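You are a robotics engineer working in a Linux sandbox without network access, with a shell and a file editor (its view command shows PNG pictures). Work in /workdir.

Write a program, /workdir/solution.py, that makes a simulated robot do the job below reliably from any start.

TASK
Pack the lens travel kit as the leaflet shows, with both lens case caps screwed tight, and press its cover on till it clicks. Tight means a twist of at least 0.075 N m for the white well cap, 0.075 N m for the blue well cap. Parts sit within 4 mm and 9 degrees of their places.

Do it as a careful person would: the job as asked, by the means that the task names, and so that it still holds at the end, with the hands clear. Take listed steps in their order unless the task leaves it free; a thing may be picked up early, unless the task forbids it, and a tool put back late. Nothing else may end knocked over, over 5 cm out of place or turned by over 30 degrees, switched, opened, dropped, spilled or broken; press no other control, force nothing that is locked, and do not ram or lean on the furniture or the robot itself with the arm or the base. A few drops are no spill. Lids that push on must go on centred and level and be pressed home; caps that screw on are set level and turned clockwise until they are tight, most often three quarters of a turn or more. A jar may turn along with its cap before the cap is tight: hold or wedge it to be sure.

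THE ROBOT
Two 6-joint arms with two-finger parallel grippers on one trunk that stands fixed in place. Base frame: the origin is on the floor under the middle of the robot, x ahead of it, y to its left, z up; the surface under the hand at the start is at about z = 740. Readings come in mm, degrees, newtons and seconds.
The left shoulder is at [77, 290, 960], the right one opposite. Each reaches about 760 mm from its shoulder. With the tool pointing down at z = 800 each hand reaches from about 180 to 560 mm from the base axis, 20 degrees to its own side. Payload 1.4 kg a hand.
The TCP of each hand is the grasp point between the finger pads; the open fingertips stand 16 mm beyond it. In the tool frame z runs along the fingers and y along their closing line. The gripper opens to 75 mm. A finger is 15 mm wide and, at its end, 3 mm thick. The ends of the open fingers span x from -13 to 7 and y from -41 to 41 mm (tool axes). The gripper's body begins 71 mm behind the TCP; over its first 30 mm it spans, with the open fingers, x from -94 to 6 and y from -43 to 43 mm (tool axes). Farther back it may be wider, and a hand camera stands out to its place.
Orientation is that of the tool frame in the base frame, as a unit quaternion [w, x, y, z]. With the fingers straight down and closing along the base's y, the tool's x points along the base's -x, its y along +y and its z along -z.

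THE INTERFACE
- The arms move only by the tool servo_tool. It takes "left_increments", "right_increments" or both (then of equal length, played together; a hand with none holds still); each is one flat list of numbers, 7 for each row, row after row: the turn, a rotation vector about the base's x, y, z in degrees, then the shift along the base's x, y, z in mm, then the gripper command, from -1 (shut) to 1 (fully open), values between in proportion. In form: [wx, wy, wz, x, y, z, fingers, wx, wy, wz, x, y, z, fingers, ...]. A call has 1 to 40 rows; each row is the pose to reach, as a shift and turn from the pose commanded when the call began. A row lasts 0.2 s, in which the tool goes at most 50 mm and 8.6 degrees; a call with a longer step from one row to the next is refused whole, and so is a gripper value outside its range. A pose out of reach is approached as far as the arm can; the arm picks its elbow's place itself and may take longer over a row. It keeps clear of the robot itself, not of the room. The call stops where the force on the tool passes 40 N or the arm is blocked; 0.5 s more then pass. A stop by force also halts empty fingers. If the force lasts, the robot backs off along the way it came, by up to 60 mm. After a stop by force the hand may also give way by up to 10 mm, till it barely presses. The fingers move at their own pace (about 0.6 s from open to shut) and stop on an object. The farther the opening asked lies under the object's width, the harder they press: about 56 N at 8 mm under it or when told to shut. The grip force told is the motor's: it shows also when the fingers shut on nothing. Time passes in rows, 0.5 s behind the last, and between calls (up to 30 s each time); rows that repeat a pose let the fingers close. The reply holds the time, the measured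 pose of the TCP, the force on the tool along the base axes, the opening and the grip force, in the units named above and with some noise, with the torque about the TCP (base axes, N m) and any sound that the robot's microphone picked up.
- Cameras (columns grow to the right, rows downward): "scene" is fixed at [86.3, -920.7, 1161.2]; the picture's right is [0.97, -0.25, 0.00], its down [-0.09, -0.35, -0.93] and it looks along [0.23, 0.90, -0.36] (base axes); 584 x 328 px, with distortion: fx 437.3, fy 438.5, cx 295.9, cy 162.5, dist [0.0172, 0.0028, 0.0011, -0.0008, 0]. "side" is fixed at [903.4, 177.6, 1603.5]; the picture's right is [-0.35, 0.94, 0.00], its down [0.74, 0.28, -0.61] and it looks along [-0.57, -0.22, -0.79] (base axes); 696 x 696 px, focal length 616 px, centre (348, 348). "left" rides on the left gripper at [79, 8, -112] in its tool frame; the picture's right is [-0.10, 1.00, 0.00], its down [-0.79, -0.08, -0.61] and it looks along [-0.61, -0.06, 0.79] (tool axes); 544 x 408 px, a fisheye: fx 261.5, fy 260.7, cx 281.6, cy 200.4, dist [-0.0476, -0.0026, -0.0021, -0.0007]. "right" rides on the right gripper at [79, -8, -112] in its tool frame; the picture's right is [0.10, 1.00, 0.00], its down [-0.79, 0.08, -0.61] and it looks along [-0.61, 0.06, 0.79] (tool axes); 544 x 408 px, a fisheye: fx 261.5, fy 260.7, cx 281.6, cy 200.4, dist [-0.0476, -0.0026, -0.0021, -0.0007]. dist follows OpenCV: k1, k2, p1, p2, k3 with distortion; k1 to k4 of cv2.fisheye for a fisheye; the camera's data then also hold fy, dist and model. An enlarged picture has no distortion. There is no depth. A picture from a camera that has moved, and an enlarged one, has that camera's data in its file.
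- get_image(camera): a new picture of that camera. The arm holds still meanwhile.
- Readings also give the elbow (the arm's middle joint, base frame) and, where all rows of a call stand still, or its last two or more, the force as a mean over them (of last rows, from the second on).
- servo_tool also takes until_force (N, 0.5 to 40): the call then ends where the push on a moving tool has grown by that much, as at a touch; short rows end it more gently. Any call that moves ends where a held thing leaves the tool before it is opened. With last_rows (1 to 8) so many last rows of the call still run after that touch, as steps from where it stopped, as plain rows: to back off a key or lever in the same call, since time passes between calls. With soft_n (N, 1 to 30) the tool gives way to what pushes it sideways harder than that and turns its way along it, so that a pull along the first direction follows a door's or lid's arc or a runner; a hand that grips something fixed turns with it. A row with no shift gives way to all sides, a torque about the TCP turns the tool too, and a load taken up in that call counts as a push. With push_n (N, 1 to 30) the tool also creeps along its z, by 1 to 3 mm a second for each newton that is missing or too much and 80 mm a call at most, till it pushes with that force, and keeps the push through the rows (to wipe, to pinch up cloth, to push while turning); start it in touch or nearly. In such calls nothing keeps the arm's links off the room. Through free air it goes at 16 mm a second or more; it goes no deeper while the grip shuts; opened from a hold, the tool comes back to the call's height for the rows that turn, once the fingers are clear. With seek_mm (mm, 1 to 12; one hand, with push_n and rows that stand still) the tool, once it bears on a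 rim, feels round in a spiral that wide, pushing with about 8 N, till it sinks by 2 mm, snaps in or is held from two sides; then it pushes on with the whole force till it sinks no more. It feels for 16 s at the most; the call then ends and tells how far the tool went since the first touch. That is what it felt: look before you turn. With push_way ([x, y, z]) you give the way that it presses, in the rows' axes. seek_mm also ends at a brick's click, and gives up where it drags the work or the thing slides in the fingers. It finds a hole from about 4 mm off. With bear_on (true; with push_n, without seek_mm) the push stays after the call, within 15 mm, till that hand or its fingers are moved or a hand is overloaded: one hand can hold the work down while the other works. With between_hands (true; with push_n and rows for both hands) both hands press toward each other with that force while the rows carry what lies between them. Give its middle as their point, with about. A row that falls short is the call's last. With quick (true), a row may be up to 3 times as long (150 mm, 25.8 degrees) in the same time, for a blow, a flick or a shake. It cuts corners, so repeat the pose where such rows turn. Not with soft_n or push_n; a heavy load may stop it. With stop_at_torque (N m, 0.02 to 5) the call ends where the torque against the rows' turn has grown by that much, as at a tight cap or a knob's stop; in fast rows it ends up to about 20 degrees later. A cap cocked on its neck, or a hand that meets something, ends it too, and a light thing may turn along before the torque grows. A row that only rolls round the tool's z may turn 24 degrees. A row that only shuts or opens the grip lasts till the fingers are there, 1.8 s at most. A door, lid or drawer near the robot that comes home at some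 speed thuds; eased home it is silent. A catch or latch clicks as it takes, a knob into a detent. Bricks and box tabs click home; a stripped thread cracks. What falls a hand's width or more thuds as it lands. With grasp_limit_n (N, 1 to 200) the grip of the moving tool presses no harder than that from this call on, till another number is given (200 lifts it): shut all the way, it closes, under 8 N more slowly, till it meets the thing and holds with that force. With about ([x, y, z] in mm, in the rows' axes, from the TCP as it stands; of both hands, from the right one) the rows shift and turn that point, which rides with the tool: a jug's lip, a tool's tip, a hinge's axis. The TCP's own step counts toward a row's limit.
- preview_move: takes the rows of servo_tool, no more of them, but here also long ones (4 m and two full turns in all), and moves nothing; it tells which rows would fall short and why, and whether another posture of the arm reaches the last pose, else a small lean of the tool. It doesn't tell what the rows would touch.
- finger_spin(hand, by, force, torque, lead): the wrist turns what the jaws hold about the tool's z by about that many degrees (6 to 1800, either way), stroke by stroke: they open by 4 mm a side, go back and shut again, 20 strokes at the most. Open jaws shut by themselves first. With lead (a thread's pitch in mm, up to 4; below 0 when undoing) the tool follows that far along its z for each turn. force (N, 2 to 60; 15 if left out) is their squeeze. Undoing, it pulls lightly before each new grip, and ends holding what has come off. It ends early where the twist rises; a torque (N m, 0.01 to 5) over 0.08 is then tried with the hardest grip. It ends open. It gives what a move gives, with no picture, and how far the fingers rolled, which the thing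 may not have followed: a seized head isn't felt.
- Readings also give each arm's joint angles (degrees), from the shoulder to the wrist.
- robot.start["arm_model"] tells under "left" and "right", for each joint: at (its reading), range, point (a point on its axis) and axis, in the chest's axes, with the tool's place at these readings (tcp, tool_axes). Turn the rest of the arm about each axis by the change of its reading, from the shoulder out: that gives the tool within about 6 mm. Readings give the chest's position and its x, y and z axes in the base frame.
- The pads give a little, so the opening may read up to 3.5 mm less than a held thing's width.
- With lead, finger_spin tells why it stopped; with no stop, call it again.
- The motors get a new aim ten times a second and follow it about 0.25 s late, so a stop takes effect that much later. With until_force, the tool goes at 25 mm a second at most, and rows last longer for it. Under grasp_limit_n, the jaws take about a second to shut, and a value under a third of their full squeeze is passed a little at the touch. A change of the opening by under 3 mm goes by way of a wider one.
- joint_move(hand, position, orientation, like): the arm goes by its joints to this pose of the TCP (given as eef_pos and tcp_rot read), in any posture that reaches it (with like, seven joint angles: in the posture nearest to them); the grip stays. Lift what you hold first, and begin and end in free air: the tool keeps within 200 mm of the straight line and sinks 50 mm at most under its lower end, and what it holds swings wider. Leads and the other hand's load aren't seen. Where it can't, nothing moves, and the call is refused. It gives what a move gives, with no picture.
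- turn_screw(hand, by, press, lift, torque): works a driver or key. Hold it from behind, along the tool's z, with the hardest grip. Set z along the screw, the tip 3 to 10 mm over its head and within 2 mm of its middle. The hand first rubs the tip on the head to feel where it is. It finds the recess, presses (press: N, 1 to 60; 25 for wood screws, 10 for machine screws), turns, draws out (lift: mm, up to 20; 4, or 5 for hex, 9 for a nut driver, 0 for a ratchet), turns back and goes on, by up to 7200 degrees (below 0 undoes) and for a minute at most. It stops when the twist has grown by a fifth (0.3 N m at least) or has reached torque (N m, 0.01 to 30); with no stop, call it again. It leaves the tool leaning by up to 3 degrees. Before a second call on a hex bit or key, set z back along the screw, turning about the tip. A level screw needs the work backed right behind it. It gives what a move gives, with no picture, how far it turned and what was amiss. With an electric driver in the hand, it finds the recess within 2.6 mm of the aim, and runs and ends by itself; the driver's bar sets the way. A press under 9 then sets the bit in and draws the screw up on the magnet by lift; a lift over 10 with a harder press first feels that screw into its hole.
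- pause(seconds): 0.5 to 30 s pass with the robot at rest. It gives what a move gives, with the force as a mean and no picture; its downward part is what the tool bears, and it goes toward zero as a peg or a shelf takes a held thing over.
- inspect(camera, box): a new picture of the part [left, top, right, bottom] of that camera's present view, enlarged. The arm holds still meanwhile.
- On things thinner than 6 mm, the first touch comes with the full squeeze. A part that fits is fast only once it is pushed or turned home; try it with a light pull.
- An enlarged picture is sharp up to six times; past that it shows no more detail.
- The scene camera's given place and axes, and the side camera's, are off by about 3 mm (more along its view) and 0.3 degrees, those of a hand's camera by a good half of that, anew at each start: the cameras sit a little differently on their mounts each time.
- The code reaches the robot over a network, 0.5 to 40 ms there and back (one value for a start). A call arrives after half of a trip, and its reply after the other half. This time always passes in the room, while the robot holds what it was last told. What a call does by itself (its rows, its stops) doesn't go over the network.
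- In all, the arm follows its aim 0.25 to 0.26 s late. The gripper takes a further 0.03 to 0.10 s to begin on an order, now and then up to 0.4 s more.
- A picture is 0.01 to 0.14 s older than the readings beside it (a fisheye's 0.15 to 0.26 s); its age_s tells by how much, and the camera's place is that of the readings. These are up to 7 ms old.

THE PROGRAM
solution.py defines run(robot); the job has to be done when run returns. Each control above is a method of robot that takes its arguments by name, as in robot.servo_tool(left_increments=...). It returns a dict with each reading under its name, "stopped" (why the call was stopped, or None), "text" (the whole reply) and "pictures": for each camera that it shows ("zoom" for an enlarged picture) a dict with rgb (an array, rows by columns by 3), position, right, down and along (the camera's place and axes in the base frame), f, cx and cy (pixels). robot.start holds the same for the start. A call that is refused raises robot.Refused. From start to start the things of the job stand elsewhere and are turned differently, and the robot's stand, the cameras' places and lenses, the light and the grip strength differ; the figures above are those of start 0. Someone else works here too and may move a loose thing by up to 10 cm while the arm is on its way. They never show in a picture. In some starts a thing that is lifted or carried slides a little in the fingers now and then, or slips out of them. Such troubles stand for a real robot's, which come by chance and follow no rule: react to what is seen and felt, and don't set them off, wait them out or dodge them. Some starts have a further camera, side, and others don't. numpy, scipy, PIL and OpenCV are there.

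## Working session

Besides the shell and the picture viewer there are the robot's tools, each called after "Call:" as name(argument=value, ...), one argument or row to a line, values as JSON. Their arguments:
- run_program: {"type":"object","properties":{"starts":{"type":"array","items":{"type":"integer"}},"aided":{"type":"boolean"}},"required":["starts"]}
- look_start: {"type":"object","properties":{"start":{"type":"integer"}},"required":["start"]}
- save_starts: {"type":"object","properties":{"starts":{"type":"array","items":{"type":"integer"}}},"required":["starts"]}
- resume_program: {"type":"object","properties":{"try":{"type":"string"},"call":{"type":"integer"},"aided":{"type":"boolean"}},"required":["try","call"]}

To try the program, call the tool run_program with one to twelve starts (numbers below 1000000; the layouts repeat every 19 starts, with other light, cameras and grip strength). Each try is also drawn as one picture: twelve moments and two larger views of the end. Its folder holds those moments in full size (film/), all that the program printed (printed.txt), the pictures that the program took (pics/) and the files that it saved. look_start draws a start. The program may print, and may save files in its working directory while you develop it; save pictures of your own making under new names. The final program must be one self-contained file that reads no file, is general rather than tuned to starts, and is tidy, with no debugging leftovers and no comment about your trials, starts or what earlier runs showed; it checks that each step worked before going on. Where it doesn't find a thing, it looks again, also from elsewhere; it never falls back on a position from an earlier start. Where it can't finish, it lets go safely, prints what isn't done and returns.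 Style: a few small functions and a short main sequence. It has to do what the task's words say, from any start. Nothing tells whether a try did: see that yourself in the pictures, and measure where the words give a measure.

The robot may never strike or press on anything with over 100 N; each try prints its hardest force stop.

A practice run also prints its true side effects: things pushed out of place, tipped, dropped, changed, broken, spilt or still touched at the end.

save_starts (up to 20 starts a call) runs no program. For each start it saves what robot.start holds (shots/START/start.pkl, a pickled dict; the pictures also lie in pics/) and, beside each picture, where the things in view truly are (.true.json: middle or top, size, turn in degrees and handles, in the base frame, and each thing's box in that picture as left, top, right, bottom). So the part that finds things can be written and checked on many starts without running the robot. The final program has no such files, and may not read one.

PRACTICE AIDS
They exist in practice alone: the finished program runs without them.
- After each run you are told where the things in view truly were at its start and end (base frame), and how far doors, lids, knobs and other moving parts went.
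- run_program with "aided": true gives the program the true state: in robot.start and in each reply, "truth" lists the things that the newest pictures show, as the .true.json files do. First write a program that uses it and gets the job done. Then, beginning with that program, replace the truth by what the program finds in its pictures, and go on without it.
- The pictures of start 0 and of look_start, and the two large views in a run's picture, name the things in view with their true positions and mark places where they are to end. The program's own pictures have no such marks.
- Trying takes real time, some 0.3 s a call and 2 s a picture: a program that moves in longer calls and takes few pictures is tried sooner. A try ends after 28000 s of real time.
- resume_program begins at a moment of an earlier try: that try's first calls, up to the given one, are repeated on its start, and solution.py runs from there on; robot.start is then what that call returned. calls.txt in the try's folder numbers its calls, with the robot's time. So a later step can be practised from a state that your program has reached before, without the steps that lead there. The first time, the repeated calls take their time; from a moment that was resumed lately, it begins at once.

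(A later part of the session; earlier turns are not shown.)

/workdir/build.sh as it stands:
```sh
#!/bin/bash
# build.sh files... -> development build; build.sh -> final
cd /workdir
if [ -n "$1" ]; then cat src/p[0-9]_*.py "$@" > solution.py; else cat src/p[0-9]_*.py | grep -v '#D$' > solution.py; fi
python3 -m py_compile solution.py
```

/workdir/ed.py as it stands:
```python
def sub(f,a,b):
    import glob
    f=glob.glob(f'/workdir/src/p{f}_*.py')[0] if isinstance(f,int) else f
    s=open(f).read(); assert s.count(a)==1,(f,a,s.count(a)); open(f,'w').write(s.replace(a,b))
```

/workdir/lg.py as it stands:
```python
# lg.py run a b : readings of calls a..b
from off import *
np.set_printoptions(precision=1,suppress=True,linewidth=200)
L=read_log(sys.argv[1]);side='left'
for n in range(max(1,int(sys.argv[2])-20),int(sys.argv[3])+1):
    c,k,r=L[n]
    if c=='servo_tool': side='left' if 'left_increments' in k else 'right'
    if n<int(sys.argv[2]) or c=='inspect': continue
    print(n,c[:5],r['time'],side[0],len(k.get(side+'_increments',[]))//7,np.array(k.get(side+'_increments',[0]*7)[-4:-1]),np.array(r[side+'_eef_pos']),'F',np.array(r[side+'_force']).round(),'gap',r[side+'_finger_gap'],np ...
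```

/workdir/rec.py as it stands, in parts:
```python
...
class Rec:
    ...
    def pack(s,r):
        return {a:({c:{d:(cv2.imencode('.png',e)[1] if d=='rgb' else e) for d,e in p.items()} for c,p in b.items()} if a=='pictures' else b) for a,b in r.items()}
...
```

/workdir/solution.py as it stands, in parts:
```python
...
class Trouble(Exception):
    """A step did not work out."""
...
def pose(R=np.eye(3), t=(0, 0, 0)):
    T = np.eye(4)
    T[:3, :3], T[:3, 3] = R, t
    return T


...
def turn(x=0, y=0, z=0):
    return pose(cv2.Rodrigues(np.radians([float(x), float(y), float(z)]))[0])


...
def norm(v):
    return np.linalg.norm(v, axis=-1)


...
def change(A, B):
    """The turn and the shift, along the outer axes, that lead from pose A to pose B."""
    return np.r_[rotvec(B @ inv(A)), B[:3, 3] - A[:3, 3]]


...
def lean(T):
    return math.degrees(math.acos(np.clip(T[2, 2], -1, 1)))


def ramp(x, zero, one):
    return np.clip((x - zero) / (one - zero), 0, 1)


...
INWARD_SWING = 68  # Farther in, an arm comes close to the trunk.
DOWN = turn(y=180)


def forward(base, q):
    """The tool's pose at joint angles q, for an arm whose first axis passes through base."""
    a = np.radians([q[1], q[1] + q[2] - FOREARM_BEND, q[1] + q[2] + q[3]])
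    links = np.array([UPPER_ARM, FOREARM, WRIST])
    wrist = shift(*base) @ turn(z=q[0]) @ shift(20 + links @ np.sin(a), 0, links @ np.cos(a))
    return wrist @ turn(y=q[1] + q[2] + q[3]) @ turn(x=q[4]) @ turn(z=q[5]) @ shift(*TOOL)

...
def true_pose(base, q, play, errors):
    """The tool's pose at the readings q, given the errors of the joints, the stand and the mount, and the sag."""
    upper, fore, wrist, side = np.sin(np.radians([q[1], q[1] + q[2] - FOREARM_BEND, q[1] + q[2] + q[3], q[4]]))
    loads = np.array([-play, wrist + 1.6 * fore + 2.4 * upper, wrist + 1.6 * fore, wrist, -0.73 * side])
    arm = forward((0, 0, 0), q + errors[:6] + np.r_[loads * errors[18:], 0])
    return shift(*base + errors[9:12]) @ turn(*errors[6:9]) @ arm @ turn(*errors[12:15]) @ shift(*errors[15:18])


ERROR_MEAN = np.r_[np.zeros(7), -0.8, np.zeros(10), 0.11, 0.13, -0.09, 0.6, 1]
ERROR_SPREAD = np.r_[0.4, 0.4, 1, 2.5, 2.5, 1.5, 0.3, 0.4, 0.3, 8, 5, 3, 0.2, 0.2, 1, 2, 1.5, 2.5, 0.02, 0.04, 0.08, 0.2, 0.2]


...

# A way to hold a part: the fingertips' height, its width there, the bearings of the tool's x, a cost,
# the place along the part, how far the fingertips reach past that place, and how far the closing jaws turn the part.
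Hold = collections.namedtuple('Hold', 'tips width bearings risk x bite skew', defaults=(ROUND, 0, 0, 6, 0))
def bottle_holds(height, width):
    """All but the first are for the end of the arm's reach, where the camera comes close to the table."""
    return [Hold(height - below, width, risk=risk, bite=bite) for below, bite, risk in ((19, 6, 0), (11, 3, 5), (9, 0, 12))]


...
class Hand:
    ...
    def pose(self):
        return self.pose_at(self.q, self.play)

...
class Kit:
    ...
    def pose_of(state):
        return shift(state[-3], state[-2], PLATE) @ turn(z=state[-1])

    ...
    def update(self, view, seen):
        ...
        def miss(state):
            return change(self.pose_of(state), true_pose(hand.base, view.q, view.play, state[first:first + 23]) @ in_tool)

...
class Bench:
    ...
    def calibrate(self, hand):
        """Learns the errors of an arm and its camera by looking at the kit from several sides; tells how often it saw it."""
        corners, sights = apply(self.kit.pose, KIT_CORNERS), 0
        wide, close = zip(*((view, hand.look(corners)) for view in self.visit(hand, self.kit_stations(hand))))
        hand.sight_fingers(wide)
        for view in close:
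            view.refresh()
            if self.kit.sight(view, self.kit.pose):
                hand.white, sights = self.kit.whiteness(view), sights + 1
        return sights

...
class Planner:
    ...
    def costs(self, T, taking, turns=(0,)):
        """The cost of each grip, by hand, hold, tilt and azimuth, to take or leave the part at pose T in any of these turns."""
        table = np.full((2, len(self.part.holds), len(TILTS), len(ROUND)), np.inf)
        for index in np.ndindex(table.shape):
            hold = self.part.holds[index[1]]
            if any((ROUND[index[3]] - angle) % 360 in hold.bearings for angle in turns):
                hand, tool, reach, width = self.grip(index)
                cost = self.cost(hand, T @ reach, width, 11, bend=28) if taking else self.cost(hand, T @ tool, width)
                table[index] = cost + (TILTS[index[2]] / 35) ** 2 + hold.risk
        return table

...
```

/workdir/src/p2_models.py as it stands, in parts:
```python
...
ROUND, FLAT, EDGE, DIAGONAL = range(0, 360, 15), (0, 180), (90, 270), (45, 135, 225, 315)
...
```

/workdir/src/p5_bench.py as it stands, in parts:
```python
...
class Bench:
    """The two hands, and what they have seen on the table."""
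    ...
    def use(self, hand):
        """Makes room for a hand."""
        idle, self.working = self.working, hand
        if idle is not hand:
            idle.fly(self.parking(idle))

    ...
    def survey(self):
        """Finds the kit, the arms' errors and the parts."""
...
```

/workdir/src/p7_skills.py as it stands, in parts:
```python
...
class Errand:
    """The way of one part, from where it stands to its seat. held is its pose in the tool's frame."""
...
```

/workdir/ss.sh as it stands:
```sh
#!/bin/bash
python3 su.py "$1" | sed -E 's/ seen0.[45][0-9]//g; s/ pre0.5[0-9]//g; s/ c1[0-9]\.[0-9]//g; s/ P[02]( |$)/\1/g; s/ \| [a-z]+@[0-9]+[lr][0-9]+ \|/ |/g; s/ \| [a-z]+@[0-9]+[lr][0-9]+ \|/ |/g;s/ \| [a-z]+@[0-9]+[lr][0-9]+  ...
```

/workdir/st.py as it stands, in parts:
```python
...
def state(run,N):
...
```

View /workdir/tmp/s.png

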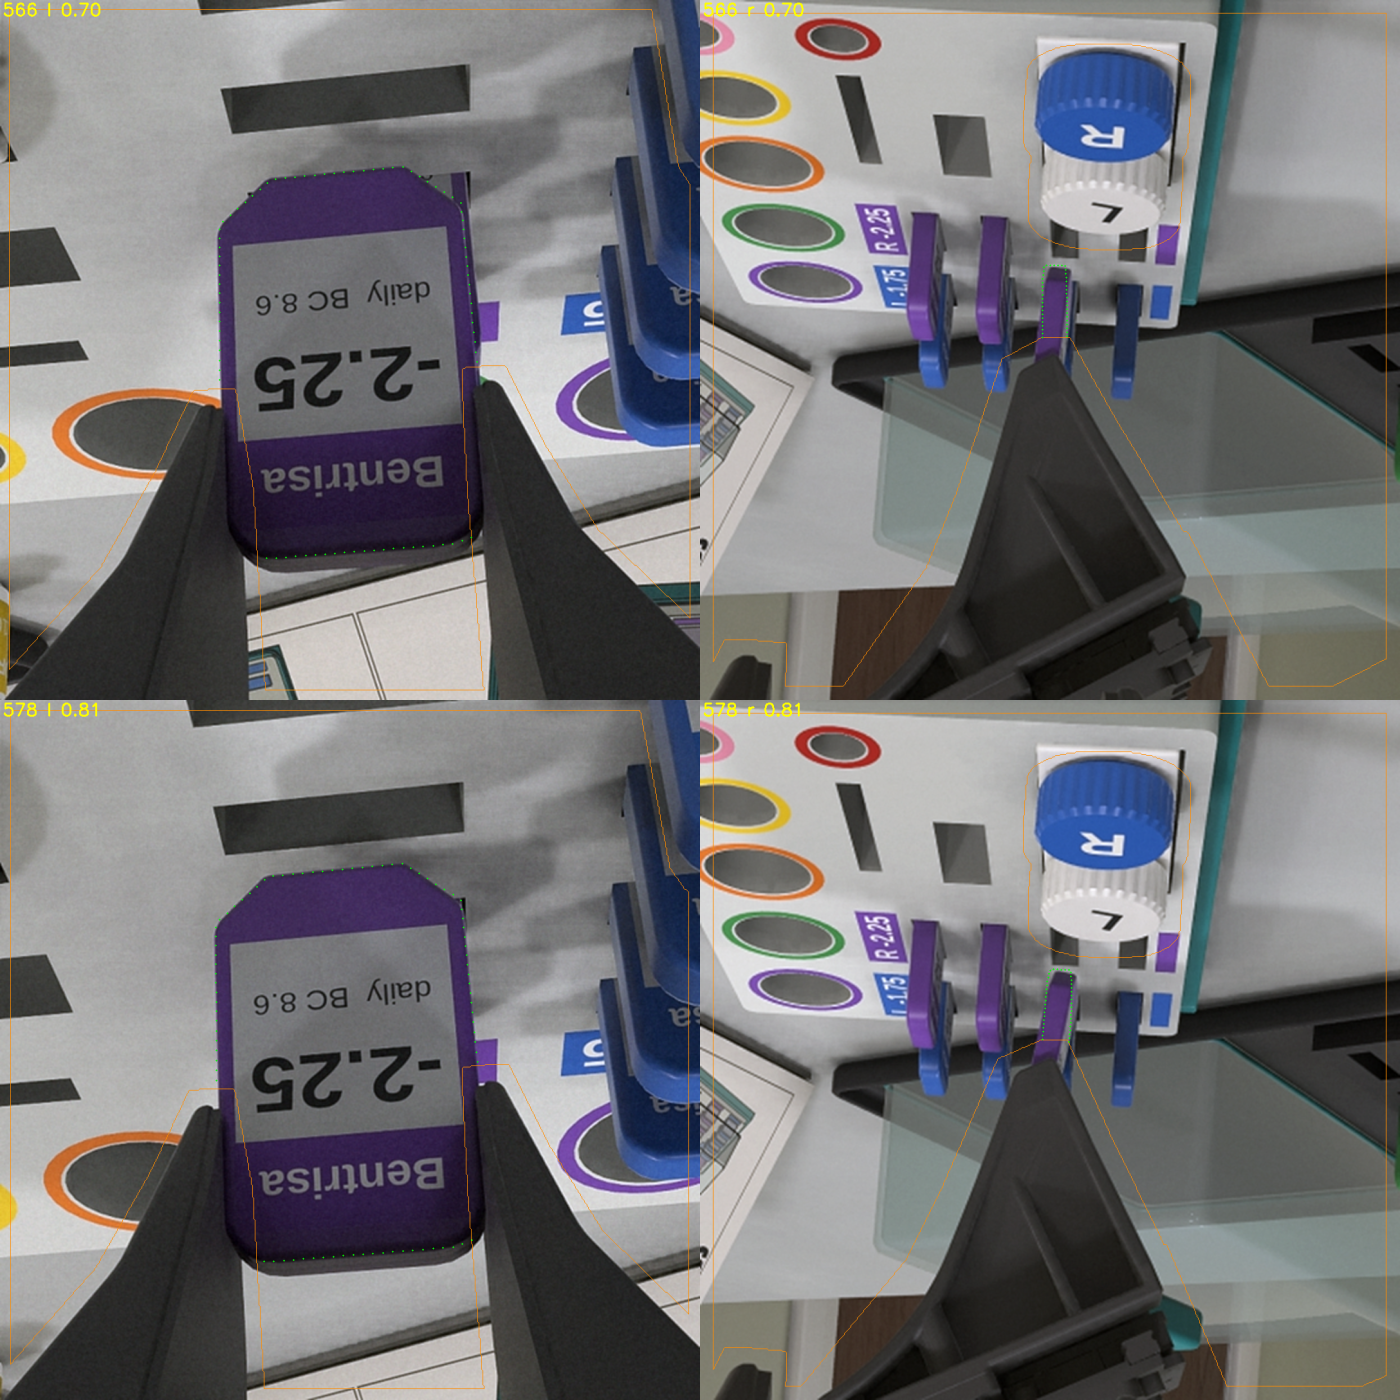

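```bash
cd /workdir && cat > q.py <<'E'
from ed import sub
sub(7,"itertools.product(range(10), (False, True))","itertools.product(range(16), (False, True))")
E
python3 q.py; ./ss.sh '037_start207'; awk '/^== saline/,/^== cleaner/' runs/037_start207/printed.txt | grep -vE "rest" | cut -c1-130 | sed 's/  */ /g' | head -50
```

```text
037_start207 ROUND(0.78) | lenc@78r5 P4 | whic@125r20 r25:144 r25:128T r26:1T | bluc@201r20 r10:192 r10:80T r10:1T | swe@560r0 c25 ROUND(0.84) | salb@755r60 kr! kr! kr! kl! | cov@855l30 <878 heard: snap']> {DONE}
== saline bottle 749 right cost 14.0 width 19 tilt 60 z 64 [ 786.35 -349.17 739.22] 
 pre 0.97 0.94 [ 0.09 0.13 0. 0.79 -0.31 -0.54] z 738.7
 pre 0.92 0.91 [-0. 0.12 0. 0.58 0.47 -0.46] z 738.2
== saline bottle 755 right cost 15.4 width 19 tilt 60 z 64 [ 787.72 -349.01 738.22] 
 pre 0.96 0.94 [-0.02 -0.14 -0. 0.77 1.33 0.85] z 739.1
 pre 0.90 0.91 [-0.04 -0.17 -0. 0.55 0.16 -0.77] z 738.3
 settle [-0.44 0.71 -3.08] e 36
 settle [-0.53 0.61 -1.26] e 36
 gap 17.8 52.5
 kit right 0.99 248 [-0.16 0.06 0.08 -0.11 -0.31 -0.47]
 seen 0.79 [295] [ 0.25 -0.89 -0.01 0.32 0.27 -0.13]
 kit right 0.99 90 [-0.03 0.04 -0. 0.58 0.14 -0.51]
 kit left 0.79 159 [ 0.01 0.01 0.01 -0.12 0.1 0.02]
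 seen 0.83 [260, 151] [ 0.01 1.38 -0. -0.75 -0.16 -0.25]
 peck [0 0] [0. 0.] [ 0.03 0.67 0.13 -2.81 -0.02 0.95]
 home [-0.26 0.28 0.12 -1.32 -0.28 -1.83]
 kit right 0.99 69 [ 0.08 -0.02 0.02 -0.19 -0. 0.69]
 kit right 0.00 0 [ 0. 0. 20. -89.23 -122.62 0. ]
 kit right 0.99 68 [ 0.08 -0.05 0.03 -0.17 -0.02 0.63]
 kit left 0.21 44 [ -2.36 4.1 43.84 83.02 -89.12 2.29]
 kit left 0.79 157 [ 0.02 -0.05 0.01 0.09 -0.38 -0.21]
 kit left 0.79 156 [-0.01 -0. 0.01 -0.25 0.41 0.28]
 seen 0.82 [234, 144] [-0.4 0.33 -0.01 0.06 0.02 0.4 ]
== cleaner bottle 793 right cost 2.7 width 19 tilt 35 z 68 [ 512.15 -242.9 744.13] 
```

```bash
cd /workdir && cat rec.py | head -50; cat > e16.py <<'E'


_carry=Errand.carry
RNG=np.random.default_rng()
def carry(self):
    a=RNG.uniform(0,6.28);d=np.r_[RNG.uniform(50,100)*np.array([np.cos(a),np.sin(a)]),RNG.uniform(-25,25)]
    print('NOTE perturb',d.round())
    self.bench.kit.state[-3:]+=d
    _carry(self)
Errand.carry=carry
def run(robot):
    bench = Bench(robot)
    bench.survey()
    for i in (0,1,2,3,7,15,16,20):
        if i<len(bench.parts): pack(bench, bench.parts[i])
    pack(bench, bench.parts[-1])
    bench.use(None)
E
./build.sh e16.py rec.py
```

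```text
import pickle, traceback, time
np.set_printoptions(precision=2,suppress=True,linewidth=170)
class Rec:
    def __init__(s,robot):
        s.r=robot; s.start=robot.start; s.Refused=robot.Refused; s.n=0; s.files=0; s.log=[('start',{},s.pack(robot.start))]
    def pack(s,r):
        return {a:({c:{d:(cv2.imencode('.png',e)[1] if d=='rgb' else e) for d,e in p.items()} for c,p in b.items()} if a=='pictures' else b) for a,b in r.items()}
    def flush(s):
        pickle.dump(s.log,open('log%02d.pkl'%s.files,'wb')); s.files+=1; s.log=[]
    def __getattr__(s,name):
        def call(**k):
            r=getattr(s.r,name)(**k); s.n+=1
            s.log.append((name,k,s.pack(r)))
            if len(s.log)>=100: s.flush()
            extra=[l for l in r['text'].split('\n') if not l.startswith(('head pan','time','left_','right_','chest','left joints allow','right joints allow','stops so far'))]
            if extra and name not in('inspect','get_image'): print('   TEXT',s.n,name,extra)
            return r
        return call
_run=run
def run(robot):
    global REC
    REC=robot=Rec(robot);t0=time.time();err=''
    try: _run(robot)
    except Exception: err=traceback.format_exc()[-700:]
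    robot.flush()
    print(err+'\n'*3000+'calls %d real %.0f cpu %.0f'%(robot.n,time.time()-t0,time.process_time()),err[-80:])
```

Call:
run_program(
  starts=[0,3,7,12],
  aided=true,
)

```text
start 0: the program ran to its end; ended at 735 s after 476 calls; force stops 0; side effects: none; picture: runs/039_start0/film.png
truly, at the start (base frame, mm): travel kit base middle [443.0, -10.0, 752.0], turned 178.0 degrees; blue lens blister middle [361.0, 384.0, 769.0], turned -93.0 degrees; purple lens blister middle [359.0, 340.0, 769.0], turned -93.0 degrees; purple lens blister middle [357.0, 296.0, 769.0], turned -93.0 degrees; blue lens blister middle [353.0, 208.0, 769.0], turned -93.0 degrees; purple lens blister middle [309.0, 386.0, 769.0], turned -93.0 degrees; blue lens blister middle [307.0, 342.0, 769.0], turned -93.0 degrees; blue lens blister middle [303.0, 255.0, 769.0], turned -93.0 degrees; purple lens blister middle [301.0, 211.0, 769.0], turned -93.0 degrees; sealed solution bottle middle [553.0, -191.0, 779.0], turned 4.0 degrees; sealed saline bottle middle [286.0, -194.0, 779.0], turned -115.0 degrees; sealed cleaner bottle middle [465.0, -451.0, 775.0], turned 105.0 degrees; sealed drops bottle middle [536.0, -300.0, 774.0], turned -173.0 degrees; tweezers tube middle [465.0, -283.0, 779.0], turned -90.0 degrees; lens wand middle [465.0, -348.0, 774.0], turned -90.0 degrees; pocket mirror middle [465.0, -203.0, 778.0], turned -90.0 degrees
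truly, at the end (base frame, mm): travel kit base middle [442.0, -8.0, 752.0], turned 178.0 degrees; blue lens blister middle [520.0, -15.0, 770.0], turned 178.0 degrees; purple lens blister middle [360.0, 340.0, 769.0], turned -93.0 degrees; purple lens blister middle [472.0, -14.0, 770.0], turned 178.0 degrees; blue lens blister middle [353.0, 208.0, 769.0], turned -93.0 degrees; purple lens blister middle [310.0, 387.0, 769.0], turned -93.0 degrees; blue lens blister middle [308.0, 343.0, 769.0], turned -93.0 degrees; blue lens blister middle [304.0, 255.0, 769.0], turned -93.0 degrees; purple lens blister middle [301.0, 211.0, 769.0], turned -93.0 degrees; sealed solution bottle middle [519.0, -59.0, 781.0], turned 17.0 degrees; sealed saline bottle middle [473.0, -58.0, 781.0], turned 138.0 degrees; sealed cleaner bottle middle [465.0, -451.0, 775.0], turned 105.0 degrees; sealed drops bottle middle [536.0, -300.0, 774.0], turned -173.0 degrees; tweezers tube middle [465.0, -283.0, 779.0], turned -90.0 degrees; lens wand middle [465.0, -348.0, 774.0], turned -90.0 degrees; pocket mirror middle [465.0, -203.0, 778.0], turned -90.0 degrees





















































































































































































































































































































































































































































































































































































































































































































































































































































































































































































































































































































































































































































































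

















































































































































































































































































































































































































































































































































































































































































































































































































































































































































































































































































































































































































































































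calls 476 real 1204 cpu 137

start 3: the program ran to its end; ended at 702 s after 458 calls; force stops 0; side effects: none; picture: runs/039_start3/film.png
truly, at the start (base frame, mm): travel kit base middle [404.0, -36.0, 752.0], turned -93.0 degrees; blue lens blister middle [362.0, 315.0, 769.0], turned -90.0 degrees; purple lens blister middle [361.0, 271.0, 769.0], turned -90.0 degrees; purple lens blister middle [361.0, 227.0, 769.0], turned -90.0 degrees; blue lens blister middle [361.0, 139.0, 769.0], turned -90.0 degrees; purple lens blister middle [310.0, 315.0, 769.0], turned -90.0 degrees; blue lens blister middle [309.0, 271.0, 769.0], turned -90.0 degrees; blue lens blister middle [309.0, 183.0, 769.0], turned -90.0 degrees; purple lens blister middle [309.0, 139.0, 769.0], turned -90.0 degrees; sealed solution bottle middle [320.0, -487.0, 775.0], turned -58.0 degrees; sealed saline bottle middle [240.0, -156.0, 775.0], turned 7.0 degrees; sealed cleaner bottle middle [480.0, -459.0, 775.0], turned -87.0 degrees; sealed drops bottle middle [548.0, -15.0, 770.0], turned 19.0 degrees; tweezers tube middle [465.0, -333.0, 779.0], turned -90.0 degrees; lens wand middle [465.0, -398.0, 774.0], turned -90.0 degrees; pocket mirror middle [465.0, -253.0, 778.0], turned -90.0 degrees
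truly, at the end (base frame, mm): travel kit base middle [402.0, -36.0, 752.0], turned -93.0 degrees; blue lens blister middle [362.0, 315.0, 769.0], turned -90.0 degrees; purple lens blister middle [407.0, -5.0, 770.0], turned -93.0 degrees; purple lens blister middle [361.0, 227.0, 769.0], turned -90.0 degrees; blue lens blister middle [361.0, 139.0, 769.0], turned -90.0 degrees; purple lens blister middle [310.0, 315.0, 769.0], turned -90.0 degrees; blue lens blister middle [410.0, 42.0, 770.0], turned -94.0 degrees; blue lens blister middle [309.0, 183.0, 769.0], turned -90.0 degrees; purple lens blister middle [309.0, 139.0, 769.0], turned -90.0 degrees; sealed solution bottle middle [454.0, 40.0, 781.0], turned -61.0 degrees; sealed saline bottle middle [451.0, -6.0, 781.0], turned -102.0 degrees; sealed cleaner bottle middle [480.0, -459.0, 775.0], turned -87.0 degrees; sealed drops bottle middle [548.0, -15.0, 770.0], turned 19.0 degrees; tweezers tube middle [465.0, -333.0, 779.0], turned -90.0 degrees; lens wand middle [465.0, -398.0, 774.0], turned -90.0 degrees; pocket mirror middle [465.0, -253.0, 778.0], turned -90.0 degrees

























































































































































































































































































































































































































































































































































































































































































































































































































































































































































































































































































































































































































































































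













































































































































































































































































































































































































































































































































































































































































































































































































































































































































































































































































































































































































































































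calls 458 real 1180 cpu 152

start 7: the program ran to its end; ended at 835 s after 531 calls; force stops 0; side effects: none; picture: runs/039_start7/film.png
truly, at the start (base frame, mm): travel kit base middle [414.0, 144.0, 752.0], turned -107.0 degrees; blue lens blister middle [343.0, 502.0, 769.0], turned -89.0 degrees; purple lens blister middle [343.0, 458.0, 769.0], turned -89.0 degrees; purple lens blister middle [344.0, 414.0, 769.0], turned -89.0 degrees; blue lens blister middle [346.0, 326.0, 769.0], turned -89.0 degrees; purple lens blister middle [291.0, 502.0, 769.0], turned -89.0 degrees; blue lens blister middle [291.0, 458.0, 769.0], turned -89.0 degrees; blue lens blister middle [293.0, 370.0, 769.0], turned -89.0 degrees; purple lens blister middle [294.0, 326.0, 769.0], turned -89.0 degrees; sealed solution bottle middle [413.0, -321.0, 775.0], turned 141.0 degrees; sealed saline bottle middle [270.0, 39.0, 775.0], turned 85.0 degrees; sealed cleaner bottle middle [352.0, -16.0, 775.0], turned 174.0 degrees; sealed drops bottle middle [281.0, -264.0, 774.0], turned -46.0 degrees; tweezers tube middle [465.0, -183.0, 779.0], turned -90.0 degrees; lens wand middle [465.0, -248.0, 774.0], turned -90.0 degrees; pocket mirror middle [465.0, -103.0, 778.0], turned -90.0 degrees
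truly, at the end (base frame, mm): travel kit base middle [412.0, 143.0, 752.0], turned -106.0 degrees; blue lens blister middle [437.0, 217.0, 770.0], turned -107.0 degrees; purple lens blister middle [345.0, 458.0, 769.0], turned -89.0 degrees; purple lens blister middle [346.0, 414.0, 769.0], turned -89.0 degrees; blue lens blister middle [348.0, 327.0, 769.0], turned -89.0 degrees; purple lens blister middle [292.0, 501.0, 769.0], turned -89.0 degrees; blue lens blister middle [293.0, 457.0, 769.0], turned -89.0 degrees; blue lens blister middle [295.0, 370.0, 769.0], turned -89.0 degrees; purple lens blister middle [423.0, 171.0, 770.0], turned -106.0 degrees; sealed solution bottle middle [480.0, 205.0, 781.0], turned 140.0 degrees; sealed saline bottle middle [466.0, 161.0, 781.0], turned -67.0 degrees; sealed cleaner bottle middle [352.0, -16.0, 775.0], turned 174.0 degrees; sealed drops bottle middle [281.0, -264.0, 774.0], turned -46.0 degrees; tweezers tube middle [465.0, -183.0, 779.0], turned -90.0 degrees; lens wand middle [465.0, -248.0, 774.0], turned -90.0 degrees; pocket mirror middle [465.0, -103.0, 778.0], turned -90.0 degrees


















































































































































































































































































































































































































































































































































































































































































































































































































































































































































































































































































































































































































































































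




















































































































































































































































































































































































































































































































































































































































































































































































































































































































































































































































































































































































































































































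calls 531 real 1359 cpu 179

start 12: the program ran to its end; ended at 688 s after 474 calls; force stops 0; side effects: none; picture: runs/039_start12/film.png
truly, at the start (base frame, mm): travel kit base middle [526.0, -25.0, 752.0], turned -119.0 degrees; blue lens blister middle [449.0, 343.0, 769.0], turned -86.0 degrees; purple lens blister middle [451.0, 299.0, 769.0], turned -86.0 degrees; purple lens blister middle [454.0, 255.0, 769.0], turned -86.0 degrees; blue lens blister middle [460.0, 167.0, 769.0], turned -86.0 degrees; purple lens blister middle [397.0, 340.0, 769.0], turned -86.0 degrees; blue lens blister middle [400.0, 296.0, 769.0], turned -86.0 degrees; blue lens blister middle [405.0, 208.0, 769.0], turned -86.0 degrees; purple lens blister middle [408.0, 164.0, 769.0], turned -86.0 degrees; sealed solution bottle middle [483.0, -257.0, 779.0], turned 41.0 degrees; sealed saline bottle middle [666.0, -309.0, 779.0], turned -163.0 degrees; sealed cleaner bottle middle [467.0, -362.0, 779.0], turned 41.0 degrees; sealed drops bottle middle [635.0, -189.0, 770.0], turned -80.0 degrees; tweezers tube middle [565.0, -333.0, 779.0], turned -90.0 degrees; lens wand middle [565.0, -398.0, 774.0], turned -90.0 degrees; pocket mirror middle [565.0, -253.0, 778.0], turned -90.0 degrees
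truly, at the end (base frame, mm): travel kit base middle [524.0, -24.0, 752.0], turned -119.0 degrees; blue lens blister middle [448.0, 343.0, 769.0], turned -86.0 degrees; purple lens blister middle [451.0, 299.0, 769.0], turned -86.0 degrees; purple lens blister middle [454.0, 255.0, 769.0], turned -86.0 degrees; blue lens blister middle [459.0, 167.0, 769.0], turned -86.0 degrees; purple lens blister middle [396.0, 340.0, 769.0], turned -86.0 degrees; blue lens blister middle [399.0, 296.0, 769.0], turned -86.0 degrees; blue lens blister middle [566.0, 43.0, 770.0], turned -119.0 degrees; purple lens blister middle [543.0, 1.0, 770.0], turned -119.0 degrees; sealed solution bottle middle [605.0, 21.0, 781.0], turned 13.0 degrees; sealed saline bottle middle [583.0, -18.0, 781.0], turned -132.0 degrees; sealed cleaner bottle middle [467.0, -362.0, 779.0], turned 41.0 degrees; sealed drops bottle middle [635.0, -189.0, 770.0], turned -80.0 degrees; tweezers tube middle [565.0, -333.0, 779.0], turned -90.0 degrees; lens wand middle [565.0, -398.0, 774.0], turned -90.0 degrees; pocket mirror middle [565.0, -253.0, 778.0], turned -90.0 degrees






















































































































































































































































































































































































































































































































































































































































































































































































































































































































































































































































































































































































































































































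
















































































































































































































































































































































































































































































































































































































































































































































































































































































































































































































































































































































































































































































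calls 474 real 1133 cpu 123
```

```bash
cd /workdir && ./ss.sh '039*'; for r in runs/039*; do echo $r; awk '/NOTE perturb/{printf "\n%s :", $0; f=1; next} f&&/ kit /{printf " %s %s/%s", substr($2,1,1),$3,$4} f&&/ peck /{f=0}' $r/printed.txt; echo; done
```

```text
039_start0 ROUND(0.89) | lenc@78r5 {NOTE perturb [ 50. -26.  -7.]} | whic@112r5 {NOTE perturb [52. 27. -0.]} r10:146T r10:124T r10:1T | bluc@190r20 {NOTE perturb [ 61. -54.  15.]} kr! r1:197 r1:74T r1:0T | blub@274l30 {NOTE perturb [ 42.  47. -15.]} kl! | purb@313l20 {NOTE perturb [-22.  84. -22.]} kl! | solb@349r20 {NOTE perturb [95. -1. 11.]} kr! kr! kr! | salb@397r5 {NOTE perturb [-51.  50. -12.]} kr! | cov@433l20 {NOTE perturb [ 46. -53. -12.]} kl! <463 heard: snap']>
039_start12 ROUND(0.92) | lenc@79r0 {NOTE perturb [36. 74.  2.]} kr! | whic@122r50 {NOTE perturb [-52.  68.  19.]} kr! seen0.37 r5:197 r4:74T r10:-0T | bluc@203r5 {NOTE perturb [37. 70. 14.]} kr! r15:188 r15:83T r16:0T | blub@282r40 {NOTE perturb [ -9. -93.  20.]} kr! | purb@320r35 {NOTE perturb [  9.  64. -15.]} kr! | solb@356r45 {NOTE perturb [12. 66.  5.]} kr! kr! kr! | salb@395r35 {NOTE perturb [12. 89. 22.]} kr! | cov@432l35 {NOTE perturb [ 49. -16. -16.]} kl! <464 heard: snap']>
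039_start3 ROUND(0.91) | lenc@78r0 {NOTE perturb [85. 14. -9.]} kr! | whic@114r5 {NOTE perturb [ 69. -21.  17.]} kr! r1:182 r0:88T r1:0T | bluc@191r0 {NOTE perturb [-34.  65.   8.]} kr! r6:187 r5:83T r5:0T | blub@268l10 {NOTE perturb [ 44. -38.  -3.]} | purb@304l15 {NOTE perturb [ 30. -51. -16.]} kl! | solb@342r20 {NOTE perturb [64. 35.  5.]} kr! | salb@380r5 {NOTE perturb [ 17. -59. -10.]} kr! | cov@416l15 {NOTE perturb [-35. -48.  16.]} kl! <448 heard: snap']>
039_start7 ROUND(0.90) | lenc@78r0 {NOTE perturb [52. 22. 20.]} kr! | whic@115r20 {NOTE perturb [ 60. -58.  10.]} kr! l1:197 l1:75T l0:1T | bluc@205r25 {NOTE perturb [67. -1. -4.]} kr! r5:197 r4:74T r5:1T | blub@285l0 {NOTE perturb [ 46. -22.  -1.]} kl! | purb@323l15 {NOTE perturb [  3. -82.  12.]} kl! | solb@359r50 {NOTE perturb [ 94.  -8. -10.]} kr! kr! kr! | salb@401l0 {NOTE perturb [78. -8. -6.]} kl! | cov@439l0 {NOTE perturb [-17.  84.   8.]} <449 row 7 (left hand): the held thing left the tool; the commanded pose i> {The cover: the left arm was stopped: stopped in row 7 (left hand): the} ROUND(0.90) | cov@490l5 {NOTE perturb [ 68. -35.  14.]} kl! <521 heard: snap']>
runs/039_start0

NOTE perturb [ 50. -26.  -7.] : r 1.00/848 r 0.99/624 r 0.71/410 l 0.97/779
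NOTE perturb [52. 27. -0.] : r 0.99/665 r 0.98/795 r 0.92/600 l 1.00/924
NOTE perturb [ 61. -54.  15.] : r 0.14/146 r 0.97/1026 r 1.00/1006 r 0.99/753 l 0.98/879
NOTE perturb [ 42.  47. -15.] : l 0.44/397 l 0.93/990 l 1.00/933 l 1.00/894 r 0.96/987
NOTE perturb [-22.  84. -22.] : l 0.16/178 l 1.00/945 l 1.00/1092 l 0.99/929 r 0.96/796
NOTE perturb [95. -1. 11.] : r 0.20/201 r 0.17/114 r 0.20/197 l 1.00/796 r 0.98/882 r 0.98/941 l 0.99/790
NOTE perturb [-51.  50. -12.] : r 0.14/145 r 1.00/1014 r 1.00/1047 r 1.00/1030 l 1.00/771
NOTE perturb [ 46. -53. -12.] : l 0.17/155 l 0.72/631 l 0.97/949 l 0.98/877 r 0.91/506
runs/039_start12

NOTE perturb [36. 74.  2.] : r 0.37/474 r 1.00/1140 r 1.00/1236 r 1.00/1112 l 0.95/968
NOTE perturb [-52.  68.  19.] : r 0.15/110 r 1.00/595 r 1.00/724 r 0.99/744 l 0.97/942
NOTE perturb [37. 70. 14.] : r 0.41/409 r 1.00/989 r 1.00/994 r 0.99/779 l 0.97/1035
NOTE perturb [ -9. -93.  20.] : r 0.16/178 r 1.00/1111 r 1.00/810 r 1.00/855 l 0.96/952
NOTE perturb [  9.  64. -15.] : r 0.45/404 r 1.00/881 r 1.00/867 r 0.99/848 l 0.97/838
NOTE perturb [12. 66.  5.] : r 0.25/191 r 0.19/191 r 0.24/186 l 0.96/729 r 1.00/828 r 1.00/771 l 0.96/748
NOTE perturb [12. 89. 22.] : r 0.35/328 r 1.00/536 r 1.00/913 r 0.99/900 l 0.95/716
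NOTE perturb [ 49. -16. -16.] : l 0.25/189 l 0.83/519 l 0.89/793 l 0.91/690 r 0.95/730
runs/039_start3

NOTE perturb [85. 14. -9.] : r 0.27/220 r 0.99/1225 r 0.95/721 r 0.97/694 l 0.93/1059
NOTE perturb [ 69. -21.  17.] : r 0.16/133 r 1.00/891 r 1.00/824 r 0.93/681 l 0.93/1071
NOTE perturb [-34.  65.   8.] : r 0.40/432 r 1.00/1081 r 1.00/981 r 0.93/750 l 0.93/1069
NOTE perturb [ 44. -38.  -3.] : l 0.99/1099 l 1.00/1374 l 1.00/959 r 0.98/971
NOTE perturb [ 30. -51. -16.] : l 0.22/294 l 1.00/1295 l 0.98/1377 l 0.96/1090 r 0.97/895
NOTE perturb [64. 35.  5.] : r 0.19/162 r 1.00/364 r 1.00/1132 r 0.92/1037 l 0.89/764
NOTE perturb [ 17. -59. -10.] : r 0.40/512 r 0.99/1107 r 0.99/1033 r 1.00/945 l 0.89/666
NOTE perturb [-35. -48.  16.] : l 0.19/244 l 0.88/1082 l 0.96/1206 l 0.94/1127 r 0.93/708
runs/039_start7

NOTE perturb [52. 22. 20.] : r 0.13/163 r 1.00/1209 r 0.97/1095 r 0.99/1116 l 0.94/919
NOTE perturb [ 60. -58.  10.] : r 0.21/146 r 1.00/901 r 0.99/1001 r 0.99/774 l 0.96/923
NOTE perturb [67. -1. -4.] : r 0.15/154 r 1.00/1048 r 1.00/1005 r 0.99/770 l 0.93/923
NOTE perturb [ 46. -22.  -1.] : l 0.20/246 l 1.00/1294 l 1.00/1270 l 1.00/1064 r 0.98/981
NOTE perturb [  3. -82.  12.] : l 0.43/444 l 0.99/1363 l 1.00/1169 l 0.99/1081 r 0.98/930
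NOTE perturb [ 94.  -8. -10.] : r 0.15/73 r 0.00/0 r 0.15/73 l 0.94/700 r 1.00/799 r 1.00/723 l 0.91/671
NOTE perturb [78. -8. -6.] : l 0.13/158 l 0.98/1105 l 1.00/1085 l 1.00/1118 r 0.98/810
NOTE perturb [-17.  84.   8.] :
NOTE perturb [ 68. -35.  14.] : l 0.12/128 l 0.89/884 l 0.96/1182 l 0.96/1087 r 0.96/800
```

```bash
cd /workdir; python3 lg.py 039_start7 443 454 | cut -c1-150; grep -n "held thing left" runs/*/printed.txt | cut -c1-420; awk '/^== cover 439/,0' runs/039_start7/printed.txt | grep -E "cover|gap|pre|settle" | cut -c1-150
```

```text
443 servo 709.4 l 4 [ -0.4   3.5 -30. ] [473.6 420.3 881.8] F [-1. -0.  2.] gap 34.4   
444 pause 710.5 l 0 [0 0 0] [473.5 420.3 881.8] F [0. 1. 1.] gap 34.4   
446 servo 712.7 l 8 [  0.    1.1 -47.8] [473.9 421.5 832.9] F [ 1. -1.  1.] gap 34.4   
447 servo 713.8 l 2 [0. 0. 0.] [473.3 421.6 831.6] F [-1. -1.  1.] gap 15.5   
448 servo 715.1 l 4 [ 0.  -0.6 26. ] [470.9 420.1 846.2] F [ 2.  1. -3.] gap 15.5   
449 servo 717.1 l 32 [ -75.8 -200.2   89.8] [472.1 418.8 940.8] F [1. 0. 0.] gap 0.0   stopped in row 7 (left hand): the held thing left 
450 servo 718.0 l 2 [0. 0. 0.] [471.1 418.8 940.1] F [2. 1. 0.] gap 8.0   
451 servo 719.9 l 7 [-0.6 -0.3 60.1] [ 475.5  419.9 1000.8] F [-4. -1. -2.] gap 8.0   
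452 servo 724.2 l 18 [ -75.4 -395.6  -77.2] [396.8  24.3 923.9] F [ 7. -5.  2.] gap 8.0   
453 pause 725.2 l 0 [0 0 0] [396.3  23.6 923.5] F [ 2. -1.  0.] gap 8.0   
runs/018_start3/printed.txt:37:   TEXT 65 servo_tool ['stopped in row 5 (right hand): the held thing left the tool; the commanded pose is now the measured one']
runs/018_start3/printed.txt:47:<run_path>.Trouble: the right arm was stopped: stopped in row 5 (right hand): the held thing left the tool; the commanded pose is now the measured one
runs/018_start3/printed.txt:3048:calls 65 real 205 cpu 2 hand): the held thing left the tool; the commanded pose is now the measured one
runs/035_start72/printed.txt:570:   TEXT 855 servo_tool ['stopped in row 7 (left hand): the held thing left the tool; the commanded pose is now the measured one']
runs/035_start72/printed.txt:571:The cover: the left arm was stopped: stopped in row 7 (left hand): the held thing left the tool; the commanded pose is now the measured one.
runs/039_start7/printed.txt:301:   TEXT 449 servo_tool ['stopped in row 7 (left hand): the held thing left the tool; the commanded pose is now the measured one']
runs/039_start7/printed.txt:302:The cover: the left arm was stopped: stopped in row 7 (left hand): the held thing left the tool; the commanded pose is now the measured one.
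== cover 439 left cost 0.0 width 16 tilt 0 z 92 [470.08 414.13 742.75] 
     pre 1.00 1.00 [-0.08  0.12  0.26 -0.8   0.85 -1.55] z 741.2
     pre 1.00 1.00 [-0.15  0.2  -0.02  0.04 -0.27 -0.92] z 740.3
     settle [-0.52  0.45 -0.72] e 82
     gap 15.5 56.4
The cover: the left arm was stopped: stopped in row 7 (left hand): the held thing left the tool; the commanded pose is now the measured one.
  find cover 0.84 [471. 419. 741.] 0.84 [471. 419. 741.]
== cover 490 left cost 0.2 width 16 tilt 5 z 92 [470.83 418.73 740.92] 
     pre 1.00 1.00 [ 0.03 -0.11 -0.04 -2.41 -2.71 -0.26] z 740.7
     pre 0.99 1.00 [ 0.01 -0.15  0.02  0.16 -0.04  0.22] z 740.9
     settle [-0.33  0.15  1.04] e 91
     gap 15.5 57.2
```

```bash
cd /workdir && cat > q.py <<'E'
from ed import sub
sub(3,"ramp(norm(field - view.pose[:3, 3]), 650, 300)","ramp(norm(field - view.pose[:3, 3]), FAR, 300)")
sub(3,"norm(view.pose[:3, 3] - point) < 620","norm(view.pose[:3, 3] - point) < FAR")
sub(3,"""# ---------------------------------------------------------------- seeing

""","""# ---------------------------------------------------------------- seeing

FAR = 620  # From farther off, a wide picture shows too little of a part.


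""")
sub(7,"raise Trouble(f'the {part.name} is not where it was')","raise Trouble(f'lost sight of the {part.name}')")
sub(5,"raise Trouble(f'the {part.name} is not in sight')","raise Trouble(f'cannot find the {part.name}')")
sub(8,"print(f'The {part.name}: {trouble}.')","print(f'Trouble with the {part.name}: {trouble}.')")
sub(1,"""def lean(T):
    return math.degrees(math.acos(np.clip(T[2, 2], -1, 1)))


""","""def lean(T):  #D
    return math.degrees(math.acos(np.clip(T[2, 2], -1, 1)))  #D
""")
E
python3 q.py; ./build.sh; wc -l solution.py; awk 'length>120{print FILENAME":"FNR": "length}' solution.py; python3 -m pyflakes solution.py; python3 -m pycodestyle --max-line-length=125 solution.py | head; python3 - <<'E'
import re,collections
s=open('/workdir/solution.py').read()
c=collections.Counter(re.findall(r'[A-Za-z_]\w*',s))
defs=set(re.findall(r'(?:def|class) (\w+)',s))|set(re.findall(r'\b([A-Z][A-Z_]+)\b',s))|set(re.findall(r'self\.(\w+)',s))
print([d for d in defs if c[d]<2])
E
grep -n "The " su.py; grep -n -B3 -A3 "^# -----" solution.py | cat -s | head -90
```

```text
1404 solution.py
solution.py:117: 126
solution.py:210: 124
solution.py:739: 122
solution.py:815: 125
solution.py:915: 121
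solution.py:976: 121
solution.py:980: 128
solution.py:1032: 121
['INTER_LINEAR', 'BORDER_REPLICATE', 'TM_CCOEFF_NORMED', 'MORPH_TOPHAT']
13-    """A step did not work out."""
14-
15-
16:# ---------------------------------------------------------------- geometry
17-
18-def pose(R=np.eye(3), t=(0, 0, 0)):
19-    T = np.eye(4)
--
70-    return np.clip((x - zero) / (one - zero), 0, 1)
71-
72-
73:# ---------------------------------------------------------------- the arms
74-
75-UPPER_ARM, FOREARM, FOREARM_BEND, WRIST, TOOL = 264.0, 252.24, 13.76, 73.8, np.array([44, 0, 166.5])
76-JOINT_LOW, JOINT_HIGH = np.array([-120, -40, 19, -86, -80, -117]), np.array([120, 110, 150, 86, 80, 117])
--
117-ERROR_SPREAD = np.r_[0.4, 0.4, 1, 2.5, 2.5, 1.5, 0.3, 0.4, 0.3, 8, 5, 3, 0.2, 0.2, 1, 2, 1.5, 2.5, 0.02, 0.04, 0.08, 0.2, 0.2]
118-
119-
120:# ---------------------------------------------------------------- what the things look like
121-
122-def lathe(*rings, x=0, y=0):
123-    """Corners of a round solid through rings of (radius, height)."""
--
264-            for _ in range(2)]
265-
266-
267:# ---------------------------------------------------------------- seeing
268-
269-FAR = 620  # From farther off, a wide picture shows too little of a part.
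270-
--
519-    return sorted(finds, key=lambda find: -find.score)
520-
521-
522:# ---------------------------------------------------------------- moving
523-
524-CRUISE = 905
525-
--
753-
754-
755-
756:# ---------------------------------------------------------------- the bench
757-
758-# Places to look from: x, y, z, and the tool's roll, outward lean and turn.
759-STATIONS = {'right': [(450, -50, 950, 10, 28, 20), (450, -250, 950, 0, 25, -10), (560, -380, 950, 0, 38, 10),
--
922-        return hulls + [apply(self.kit.pose, block((*KIT_SIZE[:2], -3))), block((4000, 4000, TABLE - 2))]
923-
924-
925:# ---------------------------------------------------------------- choosing a grip
926-
927-# tool is the tool's pose on the part once the jaws have closed, reach that before.
928-Grip = collections.namedtuple('Grip', 'hand tool reach width')
--
1067-        part.pose = T
1068-
1069-
1070:# ---------------------------------------------------------------- handling a part
1071-
1072-TIGHT = 0.18  # N m; well over what the caps need, as the torque is only reckoned from the motors
1073-
python3.13: No module named pyflakes
python3.13: No module named pycodestyle
```

```bash
cd /workdir && cat > q.py <<'E'
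from ed import sub
import re
sub(1,"""ERROR_MEAN = np.r_[np.zeros(7), -0.8, np.zeros(10), 0.11, 0.13, -0.09, 0.6, 1]
ERROR_SPREAD = np.r_[0.4, 0.4, 1, 2.5, 2.5, 1.5, 0.3, 0.4, 0.3, 8, 5, 3, 0.2, 0.2, 1, 2, 1.5, 2.5, 0.02, 0.04, 0.08, 0.2, 0.2]
""","")
sub(1,"""DOWN = turn(y=180)
""","""DOWN = turn(y=180)

# What to expect of an arm's errors before they are measured.
ERROR_MEAN = np.r_[np.zeros(7), -0.8, np.zeros(10), 0.11, 0.13, -0.09, 0.6, 1]
ERROR_SPREAD = np.r_[0.4, 0.4, 1, 2.5, 2.5, 1.5,  # the joints' zeros
                     0.3, 0.4, 0.3, 8, 5, 3,  # the stand's turn and shift
                     0.2, 0.2, 1, 2, 1.5, 2.5,  # the gripper's turn and shift
                     0.02, 0.04, 0.08, 0.2, 0.2]  # the first joint's play and the others' sag
""")
sub(1,"given the errors of the joints, the stand and the mount, and the sag.","given the arm's errors and the side that its play has gone to.")
sub(2,"""# A way to hold a part: the fingertips' height, its width there, the bearings of the tool's x, a cost,
# the place along the part, how far the fingertips reach past that place, and how far the closing jaws turn the part.""","""# A way to hold a part: the fingertips' height, its width there, the bearings of the tool's x, a cost, the place
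# along the part, how far the fingertips reach past that place, and how far the closing jaws turn the part.""")
sub(2,"""    return [Hold(height - below, width, risk=risk, bite=bite) for below, bite, risk in ((19, 6, 0), (11, 3, 5), (9, 0, 12))]""","""    return [Hold(height - below, width, risk=risk, bite=bite)
            for below, bite, risk in ((19, 6, 0), (11, 3, 5), (9, 0, 12))]""")
sub(4,"""            return change(self.pose_of(state), true_pose(hand.base, view.q, view.play, state[first:first + 23]) @ in_tool)""","""            tool = true_pose(hand.base, view.q, view.play, state[first:first + 23])
            return change(self.pose_of(state), tool @ in_tool)""")
sub(5,"Learns the errors of an arm and its camera by looking at the kit from several sides; tells how often it saw it.","Learns the errors of an arm and its camera from sights of the kit; tells how many it got.")
sub(6,"The cost of each grip, by hand, hold, tilt and azimuth, to take or leave the part at pose T in any of these turns.","Each grip's cost, by hand, hold, tilt and azimuth, to take or leave the part at T in any of these turns.")
for n in range(1,9):
    import glob
    f=glob.glob(f'src/p{n}_*.py')[0];s=open(f).read().strip('\n')+('\n\n\n' if n<8 else '\n')
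    open(f,'w').write(re.sub(r'\n{4,}','\n\n\n',s))
E
python3 q.py; ./build.sh; awk 'length>120{print FNR": "length": "$0}' solution.py; sed -n 58,70p solution.py
```

```text
918: 121:         """The trunk, the other parts, the tray and its rack, the leaflet that leans behind it, the kit and the table."""
979: 121:         margins = np.r_[room / 1.5, 1 + room / 6, (elbow - bend) / 6, np.minimum(clear, clear / 2.5), (apart - 130) / 15]
1035: 121:         for index, side, slope, angle in itertools.product(np.argwhere(picks < 50), (-1, 1), (10, 13, 15, 18, 23), FLAT):
    return pose((turn(*d[:3]) @ T)[:3, :3], T[:3, 3] + d[3:])


def bearing(v):
    return math.degrees(math.atan2(v[1], v[0]))


def heading(T):
    return bearing(T[:, 0])


def ramp(x, zero, one):
    return np.clip((x - zero) / (one - zero), 0, 1)
```

```bash
cd /workdir && cat > q.py <<'E'
from ed import sub
sub(5,"the leaflet that leans behind it, the kit and the table.","the leaflet behind it, the kit and the table.")
sub(6,"""        margins = np.r_[room / 1.5, 1 + room / 6, (elbow - bend) / 6, np.minimum(clear, clear / 2.5), (apart - 130) / 15]""","""        margins = np.r_[room / 1.5, 1 + room / 6, (elbow - bend) / 6,
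                        np.minimum(clear, clear / 2.5), (apart - 130) / 15]""")
sub(6,"""        for index, side, slope, angle in itertools.product(np.argwhere(picks < 50), (-1, 1), (10, 13, 15, 18, 23), FLAT):""","""        for index, side, slope, angle in itertools.product(np.argwhere(picks < 50), (-1, 1), SWEEP_SLOPES, FLAT):""")
sub(6,"""TILTS = (*range(-40, 70, 5), 68, 71, 73, 75)
""","""TILTS = (*range(-40, 70, 5), 68, 71, 73, 75)
SWEEP_SLOPES = (10, 13, 15, 18, 23)
""")
E
python3 q.py; grep -n "The\|TROUBLE" su.py; cat su.py | head -40; ./build.sh rec.py; rm -rf bak/src_040; cp -r src bak/src_040; df -h . | tail -1
```

```text
21:        elif w[0] in('The','Stopped:','GIVEUP','Traceback','NOTE'): X.append('{%s}'%l[:70])
# su.py runs : one line per run part: pecks, low scores, troubles
import sys,glob,re
for d in sorted(x for r in sys.argv[1:] for x in glob.glob(f'/workdir/runs/{r}')):
    L=[l.strip() for l in open(d+'/printed.txt') if l.strip()];out=[];cur=None
    def flush():
        if cur: out.append(cur['h']+('' if cur['p']==1 else ' P%d'%cur['p'])+''.join(' '+x for x in cur['x']))
    for l in L:
        w=l.split()
        if l.startswith('=='):
            l=re.sub(r'== sweep \D+ (\d+) (\d+).*',r'== swe \1 right cost \2 width 12 tilt 0',l);flush();m=re.match(r'== (\D+) (\d+) (\w)\w+ cost (\S+) width (\d+) tilt (\d+)',l);n=m[1].split()
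            cur=dict(h='%s@%s%s%s'%(n[0][:3]+(n[1][0] if len(n)>1 else ''),m[2],m[3],m[6])+(' c'+m[4] if float(m[4])>12 else '')+' HOP'*('HOP' in l),p=0,x=[])
            continue
        X=cur['x'] if cur else out
        if w[0]=='peck': cur['p']+=1
        elif w[0]=='twist': X.append('%s%s:%s%s'%(w[1][0],w[3],w[5],'T'*(w[6]=='True')))
        elif w[0] in('pre','seen') and float(w[1])<.55: X.append(w[0]+w[1])
        elif w[0]=='kit' and (float(w[2])<.6 or int(w[3])<90): X.append('k'+w[1][0]+'!')
        elif w[0]=='TEXT':
            t=re.sub(r"'stops so far[^']*',? ?",'',l.split('[',1)[1]).replace('stopped in row','row')
            if len(t)>3 and not re.fullmatch(r"'head pan[^']*'.",t) and 'torque grew' not in t: X.append('<%s %s>'%(w[1],t[1:70]))
        elif w[0] in('The','Stopped:','GIVEUP','Traceback','NOTE'): X.append('{%s}'%l[:70])
        elif l.startswith('find tray'): X.append('ROUND(%s)'%w[2])
    flush();print(d.split('/')[-1],' | '.join(out)[:1800])
/dev/vda        252G   21G   61G  25% /
```

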